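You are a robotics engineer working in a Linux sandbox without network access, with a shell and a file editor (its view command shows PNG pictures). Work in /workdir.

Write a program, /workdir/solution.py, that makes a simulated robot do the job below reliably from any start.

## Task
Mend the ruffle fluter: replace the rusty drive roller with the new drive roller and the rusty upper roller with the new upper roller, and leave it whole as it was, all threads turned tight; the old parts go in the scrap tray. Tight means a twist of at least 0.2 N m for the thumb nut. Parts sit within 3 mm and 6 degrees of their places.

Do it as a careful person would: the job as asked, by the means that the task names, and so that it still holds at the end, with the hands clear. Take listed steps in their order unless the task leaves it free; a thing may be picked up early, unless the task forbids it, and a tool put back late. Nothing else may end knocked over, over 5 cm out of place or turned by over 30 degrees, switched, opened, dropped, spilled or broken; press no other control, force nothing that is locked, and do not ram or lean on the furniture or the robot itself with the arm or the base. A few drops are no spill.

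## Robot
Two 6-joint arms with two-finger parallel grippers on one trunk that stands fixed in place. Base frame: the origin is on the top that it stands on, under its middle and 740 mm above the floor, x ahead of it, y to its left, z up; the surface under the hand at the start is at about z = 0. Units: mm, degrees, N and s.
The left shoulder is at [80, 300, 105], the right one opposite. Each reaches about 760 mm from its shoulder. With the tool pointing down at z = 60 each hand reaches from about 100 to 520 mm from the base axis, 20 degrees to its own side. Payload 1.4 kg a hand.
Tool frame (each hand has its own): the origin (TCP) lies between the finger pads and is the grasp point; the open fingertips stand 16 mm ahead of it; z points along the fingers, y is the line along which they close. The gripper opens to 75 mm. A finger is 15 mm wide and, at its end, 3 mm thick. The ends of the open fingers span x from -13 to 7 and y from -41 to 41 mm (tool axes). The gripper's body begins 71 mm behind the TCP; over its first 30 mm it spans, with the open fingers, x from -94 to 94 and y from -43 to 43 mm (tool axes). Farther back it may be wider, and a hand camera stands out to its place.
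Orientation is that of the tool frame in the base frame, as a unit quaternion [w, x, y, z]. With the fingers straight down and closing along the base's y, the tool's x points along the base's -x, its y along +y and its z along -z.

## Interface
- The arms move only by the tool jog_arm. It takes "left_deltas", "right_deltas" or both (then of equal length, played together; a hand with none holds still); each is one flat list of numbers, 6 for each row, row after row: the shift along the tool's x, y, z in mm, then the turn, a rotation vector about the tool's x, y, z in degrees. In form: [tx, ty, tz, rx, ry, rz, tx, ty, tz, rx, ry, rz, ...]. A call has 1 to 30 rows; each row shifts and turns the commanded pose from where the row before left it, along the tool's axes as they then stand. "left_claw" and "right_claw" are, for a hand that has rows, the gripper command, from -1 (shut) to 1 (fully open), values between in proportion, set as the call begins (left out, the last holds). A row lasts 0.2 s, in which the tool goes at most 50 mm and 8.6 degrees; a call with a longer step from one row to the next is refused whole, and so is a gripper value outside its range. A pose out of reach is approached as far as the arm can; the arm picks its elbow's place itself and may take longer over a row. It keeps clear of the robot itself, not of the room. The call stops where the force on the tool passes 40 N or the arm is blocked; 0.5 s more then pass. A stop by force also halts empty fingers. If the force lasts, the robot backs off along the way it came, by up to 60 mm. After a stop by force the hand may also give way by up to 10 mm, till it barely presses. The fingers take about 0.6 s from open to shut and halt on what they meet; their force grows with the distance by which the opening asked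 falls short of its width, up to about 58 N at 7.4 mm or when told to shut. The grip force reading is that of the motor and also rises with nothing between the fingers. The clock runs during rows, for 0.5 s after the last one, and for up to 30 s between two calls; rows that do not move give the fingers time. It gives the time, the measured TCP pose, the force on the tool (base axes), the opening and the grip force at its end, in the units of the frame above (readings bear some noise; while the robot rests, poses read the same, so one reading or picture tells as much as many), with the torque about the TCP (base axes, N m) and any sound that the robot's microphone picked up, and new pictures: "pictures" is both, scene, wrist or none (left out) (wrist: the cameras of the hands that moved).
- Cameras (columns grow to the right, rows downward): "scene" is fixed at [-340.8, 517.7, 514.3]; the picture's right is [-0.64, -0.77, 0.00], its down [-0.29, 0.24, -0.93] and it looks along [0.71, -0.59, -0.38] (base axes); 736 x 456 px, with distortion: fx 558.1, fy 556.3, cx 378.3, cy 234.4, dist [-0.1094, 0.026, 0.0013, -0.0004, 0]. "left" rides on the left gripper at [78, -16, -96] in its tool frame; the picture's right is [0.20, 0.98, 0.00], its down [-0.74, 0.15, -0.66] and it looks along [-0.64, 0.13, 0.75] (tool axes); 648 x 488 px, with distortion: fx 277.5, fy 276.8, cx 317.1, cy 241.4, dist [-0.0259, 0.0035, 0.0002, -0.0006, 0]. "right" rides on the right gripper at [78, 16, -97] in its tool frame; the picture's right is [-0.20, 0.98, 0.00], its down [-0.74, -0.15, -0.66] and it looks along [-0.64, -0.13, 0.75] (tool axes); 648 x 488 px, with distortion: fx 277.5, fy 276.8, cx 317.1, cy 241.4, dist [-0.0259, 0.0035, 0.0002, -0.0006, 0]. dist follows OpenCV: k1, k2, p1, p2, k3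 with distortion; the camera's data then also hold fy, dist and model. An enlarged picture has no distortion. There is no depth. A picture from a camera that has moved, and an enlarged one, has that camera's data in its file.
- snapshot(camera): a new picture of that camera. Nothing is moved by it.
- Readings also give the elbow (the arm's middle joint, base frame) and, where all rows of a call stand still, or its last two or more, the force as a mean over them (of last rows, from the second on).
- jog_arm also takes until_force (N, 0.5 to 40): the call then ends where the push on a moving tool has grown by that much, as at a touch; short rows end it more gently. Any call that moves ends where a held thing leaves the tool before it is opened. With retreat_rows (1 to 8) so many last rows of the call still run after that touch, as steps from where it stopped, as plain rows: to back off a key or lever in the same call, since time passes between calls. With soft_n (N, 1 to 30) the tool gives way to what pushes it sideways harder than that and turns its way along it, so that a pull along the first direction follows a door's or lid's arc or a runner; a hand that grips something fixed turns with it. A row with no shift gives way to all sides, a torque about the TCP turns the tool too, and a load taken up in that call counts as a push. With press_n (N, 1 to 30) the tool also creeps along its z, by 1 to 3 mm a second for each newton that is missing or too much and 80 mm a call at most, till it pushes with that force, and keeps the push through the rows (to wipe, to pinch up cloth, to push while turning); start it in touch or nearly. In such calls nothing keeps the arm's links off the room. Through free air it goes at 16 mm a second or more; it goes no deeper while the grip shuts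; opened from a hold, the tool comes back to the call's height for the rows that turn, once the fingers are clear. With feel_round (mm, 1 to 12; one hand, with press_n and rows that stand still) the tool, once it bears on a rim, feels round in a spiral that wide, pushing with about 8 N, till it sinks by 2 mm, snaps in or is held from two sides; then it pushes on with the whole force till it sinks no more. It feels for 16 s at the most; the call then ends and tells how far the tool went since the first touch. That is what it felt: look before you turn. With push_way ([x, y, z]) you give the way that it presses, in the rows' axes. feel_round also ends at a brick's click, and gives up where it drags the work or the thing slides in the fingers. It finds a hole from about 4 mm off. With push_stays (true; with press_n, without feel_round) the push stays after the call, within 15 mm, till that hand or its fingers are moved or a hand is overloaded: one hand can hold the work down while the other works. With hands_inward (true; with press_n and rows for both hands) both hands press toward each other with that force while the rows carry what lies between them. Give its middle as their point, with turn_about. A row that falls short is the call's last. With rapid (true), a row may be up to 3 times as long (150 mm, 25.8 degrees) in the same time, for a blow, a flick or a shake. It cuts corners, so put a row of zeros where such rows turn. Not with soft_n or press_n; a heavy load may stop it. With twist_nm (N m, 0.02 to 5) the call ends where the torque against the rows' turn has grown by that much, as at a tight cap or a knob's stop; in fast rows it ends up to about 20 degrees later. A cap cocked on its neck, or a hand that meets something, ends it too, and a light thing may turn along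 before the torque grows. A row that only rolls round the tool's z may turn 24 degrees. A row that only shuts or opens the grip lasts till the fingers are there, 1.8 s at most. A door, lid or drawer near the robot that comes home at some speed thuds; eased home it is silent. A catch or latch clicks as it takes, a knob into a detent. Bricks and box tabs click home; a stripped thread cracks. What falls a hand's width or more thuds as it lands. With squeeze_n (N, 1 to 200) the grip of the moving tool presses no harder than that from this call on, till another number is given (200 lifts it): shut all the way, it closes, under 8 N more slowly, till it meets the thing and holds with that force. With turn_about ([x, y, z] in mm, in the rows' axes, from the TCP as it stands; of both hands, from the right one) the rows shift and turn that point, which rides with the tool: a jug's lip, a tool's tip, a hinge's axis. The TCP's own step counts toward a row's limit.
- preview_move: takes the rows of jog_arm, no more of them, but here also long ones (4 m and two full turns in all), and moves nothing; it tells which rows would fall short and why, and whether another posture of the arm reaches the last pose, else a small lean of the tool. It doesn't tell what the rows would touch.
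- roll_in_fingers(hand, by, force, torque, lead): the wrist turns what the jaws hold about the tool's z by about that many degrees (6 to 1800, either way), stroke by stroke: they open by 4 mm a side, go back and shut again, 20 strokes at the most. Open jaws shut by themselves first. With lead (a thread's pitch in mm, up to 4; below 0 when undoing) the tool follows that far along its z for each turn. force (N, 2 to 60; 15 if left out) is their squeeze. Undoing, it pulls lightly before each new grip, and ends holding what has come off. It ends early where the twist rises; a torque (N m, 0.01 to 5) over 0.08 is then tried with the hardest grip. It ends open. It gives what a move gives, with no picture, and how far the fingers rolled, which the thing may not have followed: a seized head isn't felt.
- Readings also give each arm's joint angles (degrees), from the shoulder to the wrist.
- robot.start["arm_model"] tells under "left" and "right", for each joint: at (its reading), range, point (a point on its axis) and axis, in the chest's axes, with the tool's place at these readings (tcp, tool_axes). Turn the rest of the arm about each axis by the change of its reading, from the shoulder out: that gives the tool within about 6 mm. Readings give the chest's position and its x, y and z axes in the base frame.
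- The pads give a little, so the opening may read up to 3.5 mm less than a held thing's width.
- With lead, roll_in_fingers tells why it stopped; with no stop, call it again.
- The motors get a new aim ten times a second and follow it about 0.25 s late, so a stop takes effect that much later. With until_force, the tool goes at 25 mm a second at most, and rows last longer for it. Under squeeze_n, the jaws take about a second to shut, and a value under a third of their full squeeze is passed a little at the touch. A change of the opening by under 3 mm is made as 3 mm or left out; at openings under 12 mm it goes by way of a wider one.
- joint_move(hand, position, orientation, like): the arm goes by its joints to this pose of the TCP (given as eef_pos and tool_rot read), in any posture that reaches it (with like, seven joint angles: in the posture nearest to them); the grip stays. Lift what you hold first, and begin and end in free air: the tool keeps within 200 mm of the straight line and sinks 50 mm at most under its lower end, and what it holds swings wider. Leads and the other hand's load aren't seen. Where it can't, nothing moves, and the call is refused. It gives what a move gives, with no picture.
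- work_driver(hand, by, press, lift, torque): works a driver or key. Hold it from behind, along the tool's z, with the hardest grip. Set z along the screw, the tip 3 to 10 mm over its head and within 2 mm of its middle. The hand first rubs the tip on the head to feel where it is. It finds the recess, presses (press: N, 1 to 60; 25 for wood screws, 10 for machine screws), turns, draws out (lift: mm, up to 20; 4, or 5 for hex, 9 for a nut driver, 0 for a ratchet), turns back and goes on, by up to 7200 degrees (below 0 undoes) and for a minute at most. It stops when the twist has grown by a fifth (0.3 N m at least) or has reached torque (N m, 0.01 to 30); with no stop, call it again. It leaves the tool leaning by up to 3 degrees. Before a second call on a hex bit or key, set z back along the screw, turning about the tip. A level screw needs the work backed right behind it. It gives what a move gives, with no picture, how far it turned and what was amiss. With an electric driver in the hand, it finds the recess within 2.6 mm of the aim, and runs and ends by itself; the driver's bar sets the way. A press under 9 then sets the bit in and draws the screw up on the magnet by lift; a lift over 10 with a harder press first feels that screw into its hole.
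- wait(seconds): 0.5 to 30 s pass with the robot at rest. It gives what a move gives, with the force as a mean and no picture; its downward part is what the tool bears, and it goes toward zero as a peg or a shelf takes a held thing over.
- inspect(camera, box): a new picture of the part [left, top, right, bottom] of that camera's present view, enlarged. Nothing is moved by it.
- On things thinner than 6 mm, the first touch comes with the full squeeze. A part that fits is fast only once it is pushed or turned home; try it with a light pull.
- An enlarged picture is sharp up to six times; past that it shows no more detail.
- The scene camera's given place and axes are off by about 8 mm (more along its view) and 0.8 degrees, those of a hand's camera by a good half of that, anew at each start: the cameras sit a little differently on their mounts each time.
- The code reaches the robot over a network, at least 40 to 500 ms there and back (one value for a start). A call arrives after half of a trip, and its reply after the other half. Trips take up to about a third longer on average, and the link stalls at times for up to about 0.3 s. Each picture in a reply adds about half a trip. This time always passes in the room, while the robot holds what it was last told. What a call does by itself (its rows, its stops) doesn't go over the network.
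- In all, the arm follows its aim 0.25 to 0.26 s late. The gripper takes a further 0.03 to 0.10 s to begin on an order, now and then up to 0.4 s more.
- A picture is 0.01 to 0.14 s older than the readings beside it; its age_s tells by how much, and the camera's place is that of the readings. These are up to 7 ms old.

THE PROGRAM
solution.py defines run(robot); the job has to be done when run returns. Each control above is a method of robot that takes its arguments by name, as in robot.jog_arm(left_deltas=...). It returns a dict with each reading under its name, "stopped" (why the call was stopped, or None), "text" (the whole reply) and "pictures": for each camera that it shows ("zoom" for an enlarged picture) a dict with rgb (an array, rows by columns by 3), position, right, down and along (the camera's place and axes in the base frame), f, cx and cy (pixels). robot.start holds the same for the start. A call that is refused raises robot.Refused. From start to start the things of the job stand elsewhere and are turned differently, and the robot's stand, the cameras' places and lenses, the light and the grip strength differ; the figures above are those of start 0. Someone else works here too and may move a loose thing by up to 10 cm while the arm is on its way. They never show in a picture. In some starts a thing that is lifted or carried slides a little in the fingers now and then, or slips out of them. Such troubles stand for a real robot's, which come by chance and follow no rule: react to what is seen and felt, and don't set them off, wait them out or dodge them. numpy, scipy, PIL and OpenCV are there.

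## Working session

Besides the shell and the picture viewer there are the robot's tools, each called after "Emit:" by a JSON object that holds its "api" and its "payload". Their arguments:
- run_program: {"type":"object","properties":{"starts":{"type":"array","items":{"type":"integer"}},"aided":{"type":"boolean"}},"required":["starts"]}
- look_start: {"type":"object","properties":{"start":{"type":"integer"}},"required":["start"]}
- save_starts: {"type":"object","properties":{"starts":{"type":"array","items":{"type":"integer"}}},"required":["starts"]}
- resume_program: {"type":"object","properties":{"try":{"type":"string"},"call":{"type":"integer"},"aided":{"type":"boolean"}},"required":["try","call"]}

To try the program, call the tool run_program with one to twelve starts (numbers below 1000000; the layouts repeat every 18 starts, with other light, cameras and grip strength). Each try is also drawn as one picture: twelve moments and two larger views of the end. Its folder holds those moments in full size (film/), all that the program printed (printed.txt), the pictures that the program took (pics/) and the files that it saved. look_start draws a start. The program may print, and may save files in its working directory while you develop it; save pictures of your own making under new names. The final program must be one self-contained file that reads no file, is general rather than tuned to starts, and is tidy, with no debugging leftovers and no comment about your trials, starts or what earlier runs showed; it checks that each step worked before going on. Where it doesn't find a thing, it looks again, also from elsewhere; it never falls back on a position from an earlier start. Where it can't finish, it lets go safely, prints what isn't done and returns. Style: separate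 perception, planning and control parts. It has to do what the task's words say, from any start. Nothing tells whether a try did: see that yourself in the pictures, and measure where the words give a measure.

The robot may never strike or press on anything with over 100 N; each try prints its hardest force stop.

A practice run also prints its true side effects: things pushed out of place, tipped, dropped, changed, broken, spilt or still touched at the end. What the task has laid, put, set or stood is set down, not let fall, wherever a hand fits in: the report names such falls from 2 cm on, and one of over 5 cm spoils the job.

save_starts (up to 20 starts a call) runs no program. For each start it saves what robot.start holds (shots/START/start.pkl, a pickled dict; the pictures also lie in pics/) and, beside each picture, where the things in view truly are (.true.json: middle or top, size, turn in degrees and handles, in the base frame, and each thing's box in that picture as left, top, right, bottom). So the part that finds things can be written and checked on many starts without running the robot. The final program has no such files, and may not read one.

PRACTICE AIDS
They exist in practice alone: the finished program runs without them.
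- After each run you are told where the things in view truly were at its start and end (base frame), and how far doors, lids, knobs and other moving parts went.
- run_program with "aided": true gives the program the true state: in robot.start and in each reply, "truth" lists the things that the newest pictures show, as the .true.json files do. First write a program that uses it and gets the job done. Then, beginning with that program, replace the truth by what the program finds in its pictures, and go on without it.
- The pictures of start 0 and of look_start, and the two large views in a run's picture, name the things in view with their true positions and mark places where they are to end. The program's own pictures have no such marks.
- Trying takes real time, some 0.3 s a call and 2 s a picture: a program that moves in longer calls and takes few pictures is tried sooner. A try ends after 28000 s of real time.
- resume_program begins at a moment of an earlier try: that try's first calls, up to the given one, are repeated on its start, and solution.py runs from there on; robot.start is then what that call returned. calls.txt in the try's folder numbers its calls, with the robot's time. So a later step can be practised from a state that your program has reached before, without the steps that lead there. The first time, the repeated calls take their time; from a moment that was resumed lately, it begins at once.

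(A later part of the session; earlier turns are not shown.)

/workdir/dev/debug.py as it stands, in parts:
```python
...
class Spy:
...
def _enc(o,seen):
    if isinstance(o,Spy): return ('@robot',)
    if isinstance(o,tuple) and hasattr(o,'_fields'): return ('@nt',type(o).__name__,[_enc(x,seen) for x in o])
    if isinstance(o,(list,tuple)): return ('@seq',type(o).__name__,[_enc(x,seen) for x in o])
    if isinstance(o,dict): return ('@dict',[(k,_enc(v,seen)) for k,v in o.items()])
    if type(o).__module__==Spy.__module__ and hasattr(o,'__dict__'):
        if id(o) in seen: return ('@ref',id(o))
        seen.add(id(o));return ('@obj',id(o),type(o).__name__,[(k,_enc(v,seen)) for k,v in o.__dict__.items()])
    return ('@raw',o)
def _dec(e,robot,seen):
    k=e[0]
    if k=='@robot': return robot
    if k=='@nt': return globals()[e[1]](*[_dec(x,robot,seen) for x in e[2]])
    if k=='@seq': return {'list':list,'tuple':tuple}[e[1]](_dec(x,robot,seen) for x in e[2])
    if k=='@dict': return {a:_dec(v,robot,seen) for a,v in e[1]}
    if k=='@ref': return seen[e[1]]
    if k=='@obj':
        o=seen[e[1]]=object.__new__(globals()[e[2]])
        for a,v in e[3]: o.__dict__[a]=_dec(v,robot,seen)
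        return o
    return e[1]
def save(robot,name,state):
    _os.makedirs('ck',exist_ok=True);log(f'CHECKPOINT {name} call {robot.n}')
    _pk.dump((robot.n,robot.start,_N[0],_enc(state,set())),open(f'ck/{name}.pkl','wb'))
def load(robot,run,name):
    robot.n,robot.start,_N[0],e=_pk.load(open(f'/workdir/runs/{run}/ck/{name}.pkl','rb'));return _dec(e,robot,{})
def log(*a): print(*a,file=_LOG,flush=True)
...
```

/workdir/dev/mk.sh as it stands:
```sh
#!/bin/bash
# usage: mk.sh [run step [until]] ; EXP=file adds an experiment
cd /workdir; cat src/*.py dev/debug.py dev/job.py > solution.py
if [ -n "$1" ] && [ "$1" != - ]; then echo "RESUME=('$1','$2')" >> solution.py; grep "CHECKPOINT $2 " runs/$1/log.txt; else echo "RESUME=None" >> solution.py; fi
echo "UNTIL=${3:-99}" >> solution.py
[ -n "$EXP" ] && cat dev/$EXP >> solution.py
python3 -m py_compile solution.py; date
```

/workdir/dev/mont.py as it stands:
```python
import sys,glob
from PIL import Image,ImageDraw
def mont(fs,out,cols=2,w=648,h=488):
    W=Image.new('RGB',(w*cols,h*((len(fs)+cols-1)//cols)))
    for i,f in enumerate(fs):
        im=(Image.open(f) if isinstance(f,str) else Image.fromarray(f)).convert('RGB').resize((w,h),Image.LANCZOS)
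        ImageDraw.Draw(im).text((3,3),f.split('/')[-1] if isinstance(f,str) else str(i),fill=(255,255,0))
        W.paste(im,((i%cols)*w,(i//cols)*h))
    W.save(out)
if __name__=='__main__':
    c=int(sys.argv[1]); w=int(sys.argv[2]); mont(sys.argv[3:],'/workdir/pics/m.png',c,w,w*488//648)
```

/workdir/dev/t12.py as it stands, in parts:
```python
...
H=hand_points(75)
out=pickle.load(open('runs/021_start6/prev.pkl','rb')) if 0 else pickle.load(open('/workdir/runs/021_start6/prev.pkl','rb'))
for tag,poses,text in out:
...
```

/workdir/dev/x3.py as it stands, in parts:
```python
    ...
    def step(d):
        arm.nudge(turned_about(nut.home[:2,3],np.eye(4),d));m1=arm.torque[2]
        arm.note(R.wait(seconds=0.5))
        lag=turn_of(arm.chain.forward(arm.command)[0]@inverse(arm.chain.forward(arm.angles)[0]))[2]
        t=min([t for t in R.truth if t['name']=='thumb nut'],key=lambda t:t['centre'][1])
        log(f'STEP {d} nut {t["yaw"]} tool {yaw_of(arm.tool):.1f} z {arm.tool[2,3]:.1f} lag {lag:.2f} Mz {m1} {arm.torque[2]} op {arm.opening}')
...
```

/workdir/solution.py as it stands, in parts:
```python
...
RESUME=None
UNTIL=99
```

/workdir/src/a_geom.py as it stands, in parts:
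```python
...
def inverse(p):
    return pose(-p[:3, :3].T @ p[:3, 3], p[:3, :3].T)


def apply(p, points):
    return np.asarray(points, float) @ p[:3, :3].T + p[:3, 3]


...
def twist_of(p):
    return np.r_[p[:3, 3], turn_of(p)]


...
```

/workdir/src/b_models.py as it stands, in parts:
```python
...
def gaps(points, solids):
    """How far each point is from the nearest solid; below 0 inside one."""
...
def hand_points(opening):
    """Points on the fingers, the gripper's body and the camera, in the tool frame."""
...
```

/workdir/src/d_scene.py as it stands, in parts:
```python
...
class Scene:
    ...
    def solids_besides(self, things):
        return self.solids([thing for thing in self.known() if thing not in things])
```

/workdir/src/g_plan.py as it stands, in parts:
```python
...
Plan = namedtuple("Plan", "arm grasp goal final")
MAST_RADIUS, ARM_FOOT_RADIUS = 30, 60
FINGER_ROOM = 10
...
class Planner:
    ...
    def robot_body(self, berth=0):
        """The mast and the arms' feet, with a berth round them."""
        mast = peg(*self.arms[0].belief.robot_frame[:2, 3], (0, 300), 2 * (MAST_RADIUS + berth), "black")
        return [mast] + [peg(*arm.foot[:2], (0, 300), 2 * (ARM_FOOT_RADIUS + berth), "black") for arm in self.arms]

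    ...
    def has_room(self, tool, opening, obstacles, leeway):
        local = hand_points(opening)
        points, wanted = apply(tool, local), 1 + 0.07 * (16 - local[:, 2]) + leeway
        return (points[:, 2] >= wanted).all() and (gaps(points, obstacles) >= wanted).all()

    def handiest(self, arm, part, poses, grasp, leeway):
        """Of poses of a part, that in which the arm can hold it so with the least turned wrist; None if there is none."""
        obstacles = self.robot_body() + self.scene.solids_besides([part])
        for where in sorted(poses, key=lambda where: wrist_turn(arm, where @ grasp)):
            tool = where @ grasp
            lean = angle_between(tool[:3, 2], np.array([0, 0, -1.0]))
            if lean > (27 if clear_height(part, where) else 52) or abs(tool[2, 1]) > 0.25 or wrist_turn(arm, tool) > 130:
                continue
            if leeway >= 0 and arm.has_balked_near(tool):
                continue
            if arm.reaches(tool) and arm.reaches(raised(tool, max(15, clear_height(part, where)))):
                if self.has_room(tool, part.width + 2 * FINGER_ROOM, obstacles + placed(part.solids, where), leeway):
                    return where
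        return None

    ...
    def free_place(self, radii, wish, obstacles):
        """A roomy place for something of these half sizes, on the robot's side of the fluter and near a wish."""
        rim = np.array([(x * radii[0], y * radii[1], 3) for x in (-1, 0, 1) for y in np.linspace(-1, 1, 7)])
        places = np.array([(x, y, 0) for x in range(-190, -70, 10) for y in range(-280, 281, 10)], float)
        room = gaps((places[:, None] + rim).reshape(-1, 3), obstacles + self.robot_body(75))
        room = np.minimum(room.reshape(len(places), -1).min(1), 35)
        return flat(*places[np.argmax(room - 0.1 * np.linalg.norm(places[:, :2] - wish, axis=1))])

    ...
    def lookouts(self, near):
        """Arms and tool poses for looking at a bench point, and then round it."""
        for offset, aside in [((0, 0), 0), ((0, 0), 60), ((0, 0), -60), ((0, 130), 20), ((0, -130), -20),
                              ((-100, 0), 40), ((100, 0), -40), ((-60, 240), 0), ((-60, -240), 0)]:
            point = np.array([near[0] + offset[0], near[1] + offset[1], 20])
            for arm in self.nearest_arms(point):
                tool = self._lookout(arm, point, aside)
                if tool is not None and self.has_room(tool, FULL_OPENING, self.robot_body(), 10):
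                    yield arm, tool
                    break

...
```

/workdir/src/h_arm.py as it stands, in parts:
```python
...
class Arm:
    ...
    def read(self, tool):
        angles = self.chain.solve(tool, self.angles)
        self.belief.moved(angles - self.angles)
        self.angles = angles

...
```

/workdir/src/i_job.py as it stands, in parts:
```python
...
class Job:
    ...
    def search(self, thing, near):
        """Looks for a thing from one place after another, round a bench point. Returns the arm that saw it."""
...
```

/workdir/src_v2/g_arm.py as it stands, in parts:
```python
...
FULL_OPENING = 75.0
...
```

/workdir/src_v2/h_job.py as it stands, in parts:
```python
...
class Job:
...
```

```bash
cd /workdir && for r in 017_start5 018_start5 019_start5; do echo $r; grep -v "^  #\|^  fit" runs/$r/log.txt | tail -12 | cut -c1-200; done; cd dev; cat > t17.py <<'EOF'
from lib import *
import re
out=pickle.load(open('/workdir/runs/021_start6/prev.pkl','rb'))
for tag,poses,text in out:
    if tag[0]!='foot':continue
    m=re.search(r'[Rr]ows? (\d+)',text)
    if tag[1]==25 and tag[4] in(-50,0,50) or tag[2]: 
        k=int(m.group(1))-1 if m else None
        if k is None: print(tag,None);continue
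        p=apply(poses[k],hand_points(75));d=np.hypot(p[:,0]-60,p[:,1]+300);i=d.argmin()
        print(tag,k,round(np.hypot(poses[k][0,3]-60,poses[k][1,3]+300)),round(d[i]),round(p[i,2]),hand_points(75)[i].round(),text[:110].replace('\n',' '))
EOF
python3 t17.py
```

```text
017_start5
018_start5
>>>> pulls_off right
>>>> regrip right right thumb nut [21.0, -74.0, 134.0, -67.8, 163.7, 1.8] 90 -90 False
>>>> pulls_off right
>>> lift right right thumb nut -2.9
>>> set_down right right thumb nut [-120.0, -123.2, 0.0, 0.0, 0.0, 15.0]
>>>> carry right right thumb nut [-120.0, -123.2, 18.0, 0.0, 0.0, 15.0]
  = gauge right thumb nut True [-117.9, -120.1, 34.6, 2.0, -1.7, 14.9]  err[-1.3, 3.2, 3.6] tilt1 grip [-1.9, -0.3, 39.4, 68.7, -165.9, -0.6]
>>>> let_go right right thumb nut
  = spot right thumb nut False [-120.0, -123.2, 0.0, 0.0, 0.0, 15.0]  err[-13.0, -13.2, 6.0] tilt75 
!! set_down the right thumb nut is not where it was set down
!! take_out the right thumb nut is not where it was set down
!! take_off the right thumb nut is not where it was set down
019_start5
STEP -2 nut -112.0 tool -83.5 lag -2.41 Mz 0.32 0.32 op 24.6
STEP -2 nut -113.0 tool -85.3 lag -2.62 Mz 0.41 0.3 op 24.6
STEP -2 nut -115.0 tool -87.2 lag -2.75 Mz 0.45 0.32 op 24.6
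STEP -2 nut -116.0 tool -89.0 lag -2.96 Mz 0.44 0.37 op 24.6
STEP -2 nut -118.0 tool -90.7 lag -3.16 Mz 0.45 0.36 op 24.6
STEP -2 nut -119.0 tool -92.7 lag -3.21 Mz 0.6 0.42 op 24.6
STEP -2 nut -120.0 tool -94.2 lag -3.74 Mz 0.51 0.45 op 24.6
STEP -2 nut -121.0 tool -96.1 lag -3.79 Mz 0.48 0.44 op 24.6
STEP -2 nut -123.0 tool -97.8 lag -4.07 Mz 0.54 0.49 op 24.6
STEP -2 nut -124.0 tool -100.0 lag -3.95 Mz 0.57 0.49 op 24.6
!! take_out x
!! take_off x
('foot', 25, 0, 0, -50, 20) 24 97 35 96 [ 56. -40. -71.] right hand would fall short: row 25, 26, 27, 28, 29, 30 (row 25: the arm would meet the robot's body; short by
('foot', 25, 0, 0, -50, 70) 23 105 41 96 [ 75. -40. -71.] right hand would fall short: row 24, 25, 26, 27, 28, 29, 30 (row 24: the arm would meet the robot's body; shor
('foot', 25, 0, 0, 0, 20) 16 157 65 96 [ 94.  13. -71.] right hand would fall short: row 17, 18, 19, 20, 21, 22, 23, 24, 25, 26, 27, 28, 29, 30 (row 17: the arm would
('foot', 25, 0, 0, 0, 70) 16 158 65 96 [ 94.  13. -71.] right hand would fall short: row 17, 18, 19, 20, 21, 22, 23, 24, 25, 26, 27, 28, 29, 30 (row 17: the arm would
('foot', 25, 0, 0, 50, 20) 23 105 41 96 [ 75.  40. -71.] right hand would fall short: row 24, 25, 26, 27, 28, 29, 30 (row 24: the arm would meet the robot's body; shor
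('foot', 25, 0, 0, 50, 70) 17 150 75 96 [ 94.  40. -71.] right hand would fall short: row 18, 19, 20, 21, 22, 23, 24, 25, 26, 27, 28, 29, 30 (row 18: the arm would mee
('foot', 25, 30, 90, -100, 20) 22 112 49 86 [  7. -68. -60.] right hand would fall short: row 23, 24, 25, 26, 27, 28, 29, 30 (row 23: the arm would meet the robot's body; 
('foot', 25, 30, 90, -100, 70) 0 270 203 195 [-27. -68. -60.] right hand would fall short: row 1, 18, 19, 20, 21, 22, 23, 24, 25, 26, 27, 28, 29, 30 (row 1: joint 4 at its 
('foot', 25, 30, 90, 0, 20) 17 150 56 106 [ 94.  40. -71.] right hand would fall short: row 18, 19, 20, 21, 22, 23, 24, 25, 26, 27, 28, 29, 30 (row 18: the arm would mee
('foot', 25, 30, 90, 0, 70) 17 150 56 106 [ 94.  40. -71.] right hand would fall short: row 18, 19, 20, 21, 22, 23, 24, 25, 26, 27, 28, 29, 30 (row 18: the arm would mee
('foot', 25, 30, 90, 100, 20) 16 157 80 116 [-72.  68. -71.] right hand would fall short: row 17, 18, 19, 20, 21, 22, 23, 24, 25, 26, 27, 28, 29, 30 (row 17: joint 6 at it
('foot', 25, 30, 90, 100, 70) 16 158 80 116 [-72.  68. -71.] right hand would fall short: row 17, 18, 19, 20, 21, 22, 23, 24, 25, 26, 27, 28, 29, 30 (row 17: joint 6 at it
('foot', 25, 30, -90, -100, 20) 17 150 73 116 [-72. -68. -71.] right hand would fall short: row 18, 19, 20, 21, 22, 23, 24, 25, 26, 27, 28, 29, 30 (row 18: joint 6 at its en
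('foot', 25, 30, -90, -100, 70) 2 262 183 127 [-94. -68. -71.] right hand would fall short: row 3, 4, 5, 6, 7, 8, 9, 10, 11, 12, 13, 14, 15, 16, 17, 18, 19, 20, 21, 22, 23, 
('foot', 25, 30, -90, 0, 20) 22 112 19 106 [ 94. -40. -71.] right hand would fall short: row 23, 24, 25, 26, 27, 28, 29, 30 (row 23: the arm would meet the robot's body; 
('foot', 25, 30, -90, 0, 70) 22 112 19 106 [ 94. -40. -71.] right hand would fall short: row 23, 24, 25, 26, 27, 28, 29, 30 (row 23: the arm would meet the robot's body; 
('foot', 25, 30, -90, 100, 20) 0 270 203 195 [-27.  68. -60.] right hand would fall short: row 1, 20, 21, 22, 23, 24, 25, 26, 27, 28, 29, 30 (row 1: joint 4 at its end (1 i
('foot', 25, 30, -90, 100, 70) 1 270 203 70 [-27.  68. -60.] right hand would fall short: row 2, 3, 4, 5, 6, 7, 8, 9, 10, 11, 12, 13, 14, 15, 16, 17, 18, 19, 20, 21, 22, 2
('foot', 25, 30, 180, -100, 20) 0 270 227 157 [ -5. -40.  16.] right hand would fall short: row 1, 2, 26, 27, 28, 29, 30 (row 1: joint 4 at its end (1 is at the shoulder); s
('foot', 25, 30, 180, -100, 70) 0 270 227 157 [ -5. -40.  16.] right hand would fall short: row 1, 2, 19, 20, 21, 22, 23, 24, 25, 26, 27, 28, 29, 30 (row 1: joint 4 at its e
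('foot', 25, 30, 180, 0, 20) 0 270 224 258 [ 94.  13. -71.] right hand would fall short: row 1, 2, 26, 27, 28, 29, 30 (row 1: joint 4 at its end (1 is at the shoulder); s
('foot', 25, 30, 180, 0, 70) 0 270 224 258 [ 94.  13. -71.] right hand would fall short: row 1, 2, 24, 25, 26, 27, 28, 29, 30 (row 1: joint 4 at its end (1 is at the shou
('foot', 25, 30, 180, 100, 20) 0 270 227 157 [-5. 40. 16.] right hand would fall short: row 1, 2, 26, 27, 28, 29, 30 (row 1: joint 4 at its end (1 is at the shoulder); s
('foot', 25, 30, 180, 100, 70) 0 270 227 157 [-5. 40. 16.] right hand would fall short: row 1, 2, 19, 20, 21, 22, 23, 24, 25, 26, 27, 28, 29, 30 (row 1: joint 4 at its e
('foot', 25, 30, 0, -100, 20) 17 150 55 52 [-15. -68. -71.] right hand would fall short: row 18, 19, 20, 21, 22, 23, 24, 25, 26, 27, 28, 29, 30 (row 18: the arm would mee
('foot', 25, 30, 0, -100, 70) 12 188 92 51 [-27. -68. -71.] right hand would fall short: row 13, 14, 15, 16, 17, 18, 19, 20, 21, 22, 23, 24, 25, 26, 27, 28, 29, 30 (row 1
('foot', 25, 30, 0, 0, 20) 11 195 60 73 [  94.   13. -110.] right hand would fall short: row 12, 13, 14, 15, 16, 17, 18, 19, 20, 21, 22, 23, 24, 25, 26, 27, 28, 29, 30 (r
('foot', 25, 30, 0, 0, 70) 11 195 60 73 [  94.   13. -110.] right hand would fall short: row 12, 13, 14, 15, 16, 17, 18, 19, 20, 21, 22, 23, 24, 25, 26, 27, 28, 29, 30 (r
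('foot', 25, 30, 0, 100, 20) 15 165 69 51 [-27.  68. -71.] right hand would fall short: row 16, 17, 18, 19, 20, 21, 22, 23, 24, 25, 26, 27, 28, 29, 30 (row 16: the arm w
('foot', 25, 30, 0, 100, 70) 11 195 99 51 [-27.  68. -71.] right hand would fall short: row 12, 13, 14, 15, 16, 17, 18, 19, 20, 21, 22, 23, 24, 25, 26, 27, 28, 29, 30 (rgrep: runs/017_start5/log.txt: No such file or directory
```

```bash
cd /workdir && python3 - <<'EOF'
import re
p='src/g_plan.py';s=open(p).read()
s=s.replace("MAST_RADIUS, ARM_FOOT_RADIUS = 30, 60","MAST_RADIUS, ARM_FOOT_RADIUS = 38, 55")
s=s.replace("self.robot_body(75))","self.robot_body(78))")
s=s.replace("""        points, wanted = apply(tool, local), 1 + 0.07 * (16 - local[:, 2]) + leeway
        return (points[:, 2] >= wanted).all() and (gaps(points, obstacles) >= wanted).all()
""","""        points, wanted = apply(tool, local), 1 + 0.07 * (16 - local[:, 2]) + leeway
        if gaps(points, self.robot_body()).min() < 2 * leeway:
            return False
        return (np.minimum(points[:, 2], gaps(points, obstacles)) >= wanted).all()
""")
s=s.replace("obstacles = self.robot_body() + self.scene.solids_besides([part])","obstacles = self.scene.solids_besides([part])")
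s=s.replace("self.has_room(tool, FULL_OPENING, self.robot_body(), 10)","self.has_room(tool, FULL_OPENING, [], 8)")
open(p,'w').write(s)
p='dev/debug.py';s=open(p).read()
s=s.replace("[(k,_enc(v,seen)) for k,v in o.items()])\n    if type","[(_enc(k,seen),_enc(v,seen)) for k,v in o.items()])\n    if type")
s=s.replace("if k=='@dict': return {a:_dec(v,robot,seen) for a,v in e[1]}","if k=='@dict': return {_dec(a,robot,seen):_dec(v,robot,seen) for a,v in e[1]}")
open(p,'w').write(s)
EOF
cat > dev/job.py <<'EOF'

# ---- development runner
_DEPTH=[0];_JOB=[None]
def _short(a):
    if isinstance(a,(Arm,)): return a.hand
    if isinstance(a,Thing): return a.name
    if isinstance(a,np.ndarray): return str(twist_of(a).round(1).tolist()) if a.shape==(4,4) else str(a.round(1).tolist())
    if isinstance(a,float): return f'{a:.1f}'
    if isinstance(a,(View,)): return 'view'
    if isinstance(a,(tuple,list)): return '('+','.join(_short(x) for x in a)+')'
    if callable(a): return ''
    return str(a)
_ORG=[None]
def _truth(job,th):
    r=job.arms[0].robot;T=getattr(r,'truth',None)
    if not T or th.pose is None: return ''
    if _ORG[0] is None: _ORG[0]=_origin(job)
    key={'yoke':'fluter yoke','cradle':'roller cradle'}.get(th.name,'thumb nut' if 'nut' in th.name else th.name)
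    c=apply(th.pose,(th.low+th.high)/2)+_ORG[0]
    c=[(np.linalg.norm(c-t['centre']),(c-t['centre']).round(1).tolist(),t['tilt']) for t in T if t['name']==key and 'centre' in t]
    return f' err{min(c)[1]} tilt{min(c)[2]}' if c else ' (no truth)'
def _origin(job):
    o=inverse(job.arms[0].belief.robot_frame)[:3,3];return np.array([260 if o[0]<285 else 310,50*round(o[1]/50),0])
def _wrap(cls,name):
    f=getattr(cls,name)
    def g(self,*a,**k):
        quiet=cls is not Job or name in('gauge','check_held','swing','use','expect','locate','insist','in_tray')
        if not quiet: log('>'*(_DEPTH[0]+1),name,*map(_short,a))
        _DEPTH[0]+=1
        try: o=f(self,*a,**k)
        except Trouble as e:
            if not hasattr(e,'told'): log('!!',name,e,'call',_JOB[0].arms[0].robot.n);e.told=1
            raise
        finally: _DEPTH[0]-=1
        th=[x for x in a if isinstance(x,Thing)]
        if (cls is Eye or name=='seat') and th: log('  =',name,th[0].name,_short(o),_short(th[0].pose),_truth(_JOB[0],th[0]),('grip '+_short(th[0].grip)) if th[0].holder else '')
        if cls is Planner: log('  =',name,_short(o))
        if name=='anchor' and not o: log('  = anchor False')
        return o
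    setattr(cls,name,g)
for _n,_f in list(Job.__dict__.items()):
    if callable(_f) and not _n.startswith('_') and _n!='steps': _wrap(Job,_n)
for _n in('spot','gauge','sight','anchor'): _wrap(Eye,_n)
_wrap(Planner,'transfer')
_steps=Job.steps
def run_dev(robot,resume=None,until=99):
    robot=Spy(robot);first=0;job=None
    if resume: job,first=load(robot,*resume)
    init=Job.__init__
    def steps(self):
        _JOB[0]=self
        def mk(i,step):
            def go():
                if i<first or i>until: return
                step()
                if i<12: save(robot,str(i+1),(self,i+1))
            return go
        return [(n,mk(i,s)) for i,(n,s) in enumerate(_steps(self))]
    Job.steps=steps
    if job is not None:
        def init(self,r): self.__dict__=job.__dict__
        Job.__init__=init
    _run(robot)
_run=run
def run(robot): run_dev(robot,RESUME,UNTIL)
EOF
cd dev; python3 t11.py | cut -c1-110; cd ..; dev/mk.sh -
```

```text
0 [ 310. -100.] l9[120, 140] r3[210, -190] r5[190, -50] r10 r10 l14 l14 r5 l9 r3 1.1
1 [310. -50.] l6[190, 110] r3[190, -170] r5[190, -30] r10 r10 l10 l10 r5 l6 r3 0.8
2 [ 310. -100.] l9[190, 90] r3[210, -190] r5[190, -50] r10 r10 l14 l14 r5 l9 r3 1.1
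3 [310. -50.] l6[120, 120] r3[190, -170] r5[190, -30] r10 r10 l10 l10 r5 l6 r3 0.8
4 [310.  50.] l3[200, 170] r9[150, -120] l5[190, 20] r10 r10 l10 l10 l5 l3 r9 1.0
5 [260. -50.] l3[140, 120] r3[160, -150] r5[160, -20] r10 r10 l10 l10 r5 l3 r3 0.5
6 [310.   0.] l3[190, 140] r3[150, -140] l5[190, 0] r10 r10 l10 l10 l5 l3 r3 0.5
7 [260.   0.] l3[140, 130] r3[100, -130] l5[160, -10] r10 r10 l10 l10 l5 l3 r3 0.5
8 [310.   0.] l3[190, 140] r3[150, -140] l5[190, 0] r10 r10 l10 l10 l5 l3 r3 0.5
9 [310.   0.] l3[140, 130] r3[160, -150] l5[190, -20] r10 r10 l10 l10 l5 l3 r3 0.5
10 [260.  50.] l3[160, 150] r3[110, -120] l5[160, 20] r10 r10 l10 l10 l5 l3 r3 0.6
11 [310.   0.] l3[190, 140] r3[150, -140] l5[190, 0] r10 r10 l10 l10 l5 l3 r3 0.5
12 [260.  50.] l3[160, 150] r3[110, -120] l5[160, 20] r10 r10 l10 l10 l5 l3 r3 0.6
13 [310.   0.] l3[190, 140] r3[150, -140] l5[190, 0] r10 r10 l10 l10 l5 l3 r3 0.5
14 [310.   0.] l3[150, 140] r3[150, -140] l5[190, 0] r10 r10 l10 l10 l5 l3 r3 0.5
15 [310.  50.] l3[190, 160] r9[150, -120] l5[190, 20] r10 r10 l10 l10 l5 l3 r9 1.0
16 [ 260. -100.] l6[140, 100] r3[170, -160] r5[160, -40] r10 r10 l10 l10 r5 l6 r3 0.9
17 [310.   0.] l3[190, 140] r3[150, -140] l5[190, 0] r10 r10 l10 l10 l5 l3 r3 0.5
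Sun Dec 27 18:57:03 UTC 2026
```

Emit:
{"api": "run_program", "payload": {"starts": [0,5,6,7], "aided": true}}

```text
start 0: the program ran to its end; ended at 1108 s after 639 calls; force stops 0; side effects: none; picture: runs/022_start0/film.png
truly, at the start (base frame, mm): new drive roller middle [200.0, 175.0, 35.0], turned 168.0 degrees; new upper roller middle [280.0, 168.0, 35.0], turned 168.0 degrees; fluter yoke middle [310.0, -100.0, 101.0], turned -90.0 degrees; thumb nut middle [289.0, -26.0, 112.0], turned -90.0 degrees; thumb nut middle [331.0, -174.0, 112.0], turned -90.0 degrees; rusty drive roller middle [310.0, -110.0, 52.0], turned 179.0 degrees; rusty upper roller middle [310.0, -100.0, 80.0], turned -177.0 degrees; scrap tray top [310.0, -390.0, 4.0], turned -90.0 degrees; scrap tray middle [310.0, -390.0, 15.0], turned -90.0 degrees; roller cradle middle [240.0, 177.0, 19.0], turned -102.0 degrees; fabric remnant middle [345.0, 510.0, 15.0], turned -88.0 degrees; leaflet middle [579.0, -70.0, 133.0], turned -83.0 degrees; fabric remnant middle [625.0, 510.0, 15.0], turned -91.0 degrees; notions box middle [80.0, 572.0, 60.0], turned 0.0 degrees; fabric remnant middle [345.0, -710.0, 15.0], turned -93.0 degrees
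truly, at the end (base frame, mm): new drive roller middle [310.0, -110.0, 52.0], turned 180.0 degrees; new upper roller middle [310.0, -99.0, 80.0], turned 180.0 degrees; fluter yoke middle [310.0, -99.0, 101.0], turned -90.0 degrees; thumb nut middle [289.0, -26.0, 112.0], turned 166.0 degrees; thumb nut middle [331.0, -174.0, 112.0], turned -119.0 degrees; rusty drive roller middle [265.0, -379.0, 22.0], turned -20.0 degrees; rusty upper roller middle [345.0, -402.0, 18.0], turned 164.0 degrees; scrap tray top [310.0, -390.0, 4.0], turned -90.0 degrees; scrap tray middle [310.0, -390.0, 15.0], turned -90.0 degrees; fabric remnant middle [345.0, 510.0, 15.0], turned -88.0 degrees; notions box middle [80.0, 572.0, 60.0], turned 0.0 degrees; roller cradle middle [239.0, 177.0, 19.0], turned -102.0 degrees; fabric remnant middle [345.0, -710.0, 15.0], turned -93.0 degrees; fabric remnant middle [625.0, 510.0, 15.0], turned -91.0 degrees; notions box middle [80.0, -772.0, 60.0], turned -180.0 degrees
The fluter is mended and the rusty rollers are in the scrap tray.

start 5: the program ran to its end; ended at 733 s after 406 calls; force stops 0; side effects: fluter idler is still touched; picture: runs/022_start5/film.png
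truly, at the start (base frame, mm): new drive roller middle [223.0, 221.0, 35.0], turned -145.0 degrees; new upper roller middle [284.0, 274.0, 35.0], turned -145.0 degrees; fluter yoke middle [260.0, -50.0, 101.0], turned -90.0 degrees; thumb nut middle [239.0, 24.0, 112.0], turned -90.0 degrees; thumb nut middle [281.0, -124.0, 112.0], turned -90.0 degrees; rusty drive roller middle [260.0, -60.0, 52.0], turned 179.0 degrees; rusty upper roller middle [260.0, -50.0, 80.0], turned -177.0 degrees; scrap tray top [260.0, -340.0, 4.0], turned -90.0 degrees; roller cradle middle [250.0, 251.0, 19.0], turned -55.0 degrees; scrap tray middle [260.0, -340.0, 15.0], turned -90.0 degrees; fabric remnant middle [295.0, 560.0, 15.0], turned -88.0 degrees; leaflet middle [573.0, -31.0, 133.0], turned -104.0 degrees; fabric remnant middle [575.0, 560.0, 15.0], turned -91.0 degrees; fabric remnant middle [295.0, -660.0, 15.0], turned -93.0 degrees; fabric remnant middle [575.0, -660.0, 15.0], turned -87.0 degrees
truly, at the end (base frame, mm): new drive roller middle [260.0, -59.0, 52.0], turned 180.0 degrees; new upper roller middle [140.0, 74.0, 43.0], turned 107.0 degrees; fluter yoke middle [166.0, -24.0, 12.0], turned -96.0 degrees; thumb nut middle [148.0, 106.0, 11.0], turned -127.0 degrees; thumb nut middle [159.0, -154.0, 17.0], turned -61.0 degrees; rusty drive roller middle [236.0, -340.0, 22.0], turned 173.0 degrees; rusty upper roller middle [292.0, -352.0, 18.0], turned -16.0 degrees; scrap tray top [260.0, -340.0, 4.0], turned -90.0 degrees; scrap tray middle [260.0, -340.0, 15.0], turned -90.0 degrees; roller cradle middle [249.0, 251.0, 19.0], turned -56.0 degrees; fabric remnant middle [295.0, -660.0, 15.0], turned -93.0 degrees; notions box middle [30.0, -722.0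, 60.0], turned -180.0 degrees; fabric remnant middle [575.0, -660.0, 15.0], turned -87.0 degrees; leaflet middle [573.0, -31.0, 133.0], turned -104.0 degrees
Stopped: the new upper roller is not to be seen in the hand. Not done: fit the new upper roller; fit the yoke; screw on the left thumb nut; screw on the right thumb nut; check the work.

start 6: the program ran to its end; ended at 1097 s after 584 calls; force stops 0; side effects: none; picture: runs/022_start6/film.png
truly, at the start (base frame, mm): new drive roller middle [290.0, 249.0, 35.0], turned -167.0 degrees; new upper roller middle [366.0, 277.0, 35.0], turned -167.0 degrees; fluter yoke middle [310.0, 0.0, 101.0], turned -90.0 degrees; thumb nut middle [289.0, 74.0, 112.0], turned -90.0 degrees; thumb nut middle [331.0, -74.0, 112.0], turned -90.0 degrees; rusty drive roller middle [310.0, -10.0, 52.0], turned 179.0 degrees; rusty upper roller middle [310.0, 0.0, 80.0], turned -177.0 degrees; scrap tray top [310.0, -290.0, 4.0], turned -90.0 degrees; roller cradle middle [326.0, 268.0, 19.0], turned -77.0 degrees; scrap tray middle [310.0, -290.0, 15.0], turned -90.0 degrees; leaflet middle [559.0, 47.0, 133.0], turned -95.0 degrees; fabric remnant middle [345.0, 610.0, 15.0], turned -88.0 degrees; fabric remnant middle [345.0, -610.0, 15.0], turned -93.0 degrees; fabric remnant middle [625.0, 610.0, 15.0], turned -91.0 degrees; fabric remnant middle [625.0, -610.0, 15.0], turned -87.0 degrees
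truly, at the end (base frame, mm): new drive roller middle [310.0, -9.0, 52.0], turned 180.0 degrees; new upper roller middle [310.0, 1.0, 80.0], turned 180.0 degrees; fluter yoke middle [309.0, 1.0, 101.0], turned -90.0 degrees; thumb nut middle [289.0, 74.0, 112.0], turned -120.0 degrees; thumb nut middle [331.0, -74.0, 112.0], turned -122.0 degrees; rusty drive roller middle [274.0, -285.0, 22.0], turned -24.0 degrees; rusty upper roller middle [340.0, -301.0, 18.0], turned -15.0 degrees; scrap tray top [312.0, -292.0, 4.0], turned -90.0 degrees; scrap tray middle [312.0, -292.0, 15.0], turned -90.0 degrees; roller cradle middle [326.0, 268.0, 19.0], turned -77.0 degrees; fabric remnant middle [345.0, -610.0, 15.0], turned -93.0 degrees; notions box middle [80.0, -672.0, 60.0], turned -180.0 degrees; fabric remnant middle [625.0, -610.0, 15.0], turned -87.0 degrees; fabric remnant middle [625.0, 610.0, 15.0], turned -91.0 degrees
The fluter is mended and the rusty rollers are in the scrap tray.

start 7: the program ran to its end; ended at 1107 s after 669 calls; force stops 0; side effects: none; picture: runs/022_start7/film.png
truly, at the start (base frame, mm): new drive roller middle [225.0, 270.0, 35.0], turned -145.0 degrees; new upper roller middle [285.0, 324.0, 35.0], turned -145.0 degrees; fluter yoke middle [260.0, 0.0, 101.0], turned -90.0 degrees; thumb nut middle [239.0, 74.0, 112.0], turned -90.0 degrees; thumb nut middle [281.0, -74.0, 112.0], turned -90.0 degrees; rusty drive roller middle [260.0, -10.0, 52.0], turned 179.0 degrees; rusty upper roller middle [260.0, 0.0, 80.0], turned -177.0 degrees; scrap tray top [260.0, -290.0, 4.0], turned -90.0 degrees; roller cradle middle [252.0, 300.0, 19.0], turned -55.0 degrees; scrap tray middle [260.0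, -290.0, 15.0], turned -90.0 degrees; leaflet middle [539.0, 108.0, 133.0], turned -91.0 degrees; fabric remnant middle [295.0, 610.0, 15.0], turned -88.0 degrees; fabric remnant middle [295.0, -610.0, 15.0], turned -93.0 degrees; fabric remnant middle [575.0, -610.0, 15.0], turned -87.0 degrees; fabric remnant middle [575.0, 610.0, 15.0], turned -91.0 degrees
truly, at the end (base frame, mm): new drive roller middle [260.0, -9.0, 52.0], turned 180.0 degrees; new upper roller middle [260.0, 1.0, 80.0], turned 180.0 degrees; fluter yoke middle [260.0, 0.0, 101.0], turned -90.0 degrees; thumb nut middle [239.0, 74.0, 112.0], turned -120.0 degrees; thumb nut middle [281.0, -74.0, 112.0], turned -123.0 degrees; rusty drive roller middle [224.0, -282.0, 22.0], turned -24.0 degrees; rusty upper roller middle [292.0, -301.0, 18.0], turned -15.0 degrees; scrap tray top [260.0, -290.0, 4.0], turned -90.0 degrees; roller cradle middle [250.0, 300.0, 19.0], turned -55.0 degrees; scrap tray middle [260.0, -290.0, 15.0], turned -90.0 degrees; fabric remnant middle [295.0, -610.0, 15.0], turned -93.0 degrees; fabric remnant middle [295.0, 610.0, 15.0], turned -88.0 degrees; notions box middle [30.0, -672.0, 60.0], turned -180.0 degrees; fabric remnant middle [575.0, -610.0, 15.0], turned -87.0 degrees; leaflet middle [539.0, 108.0, 133.0], turned -91.0 degrees; fabric remnant middle [575.0, 610.0, 15.0], turned -91.0 degrees
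The fluter is mended and the rusty rollers are in the scrap tray.
```

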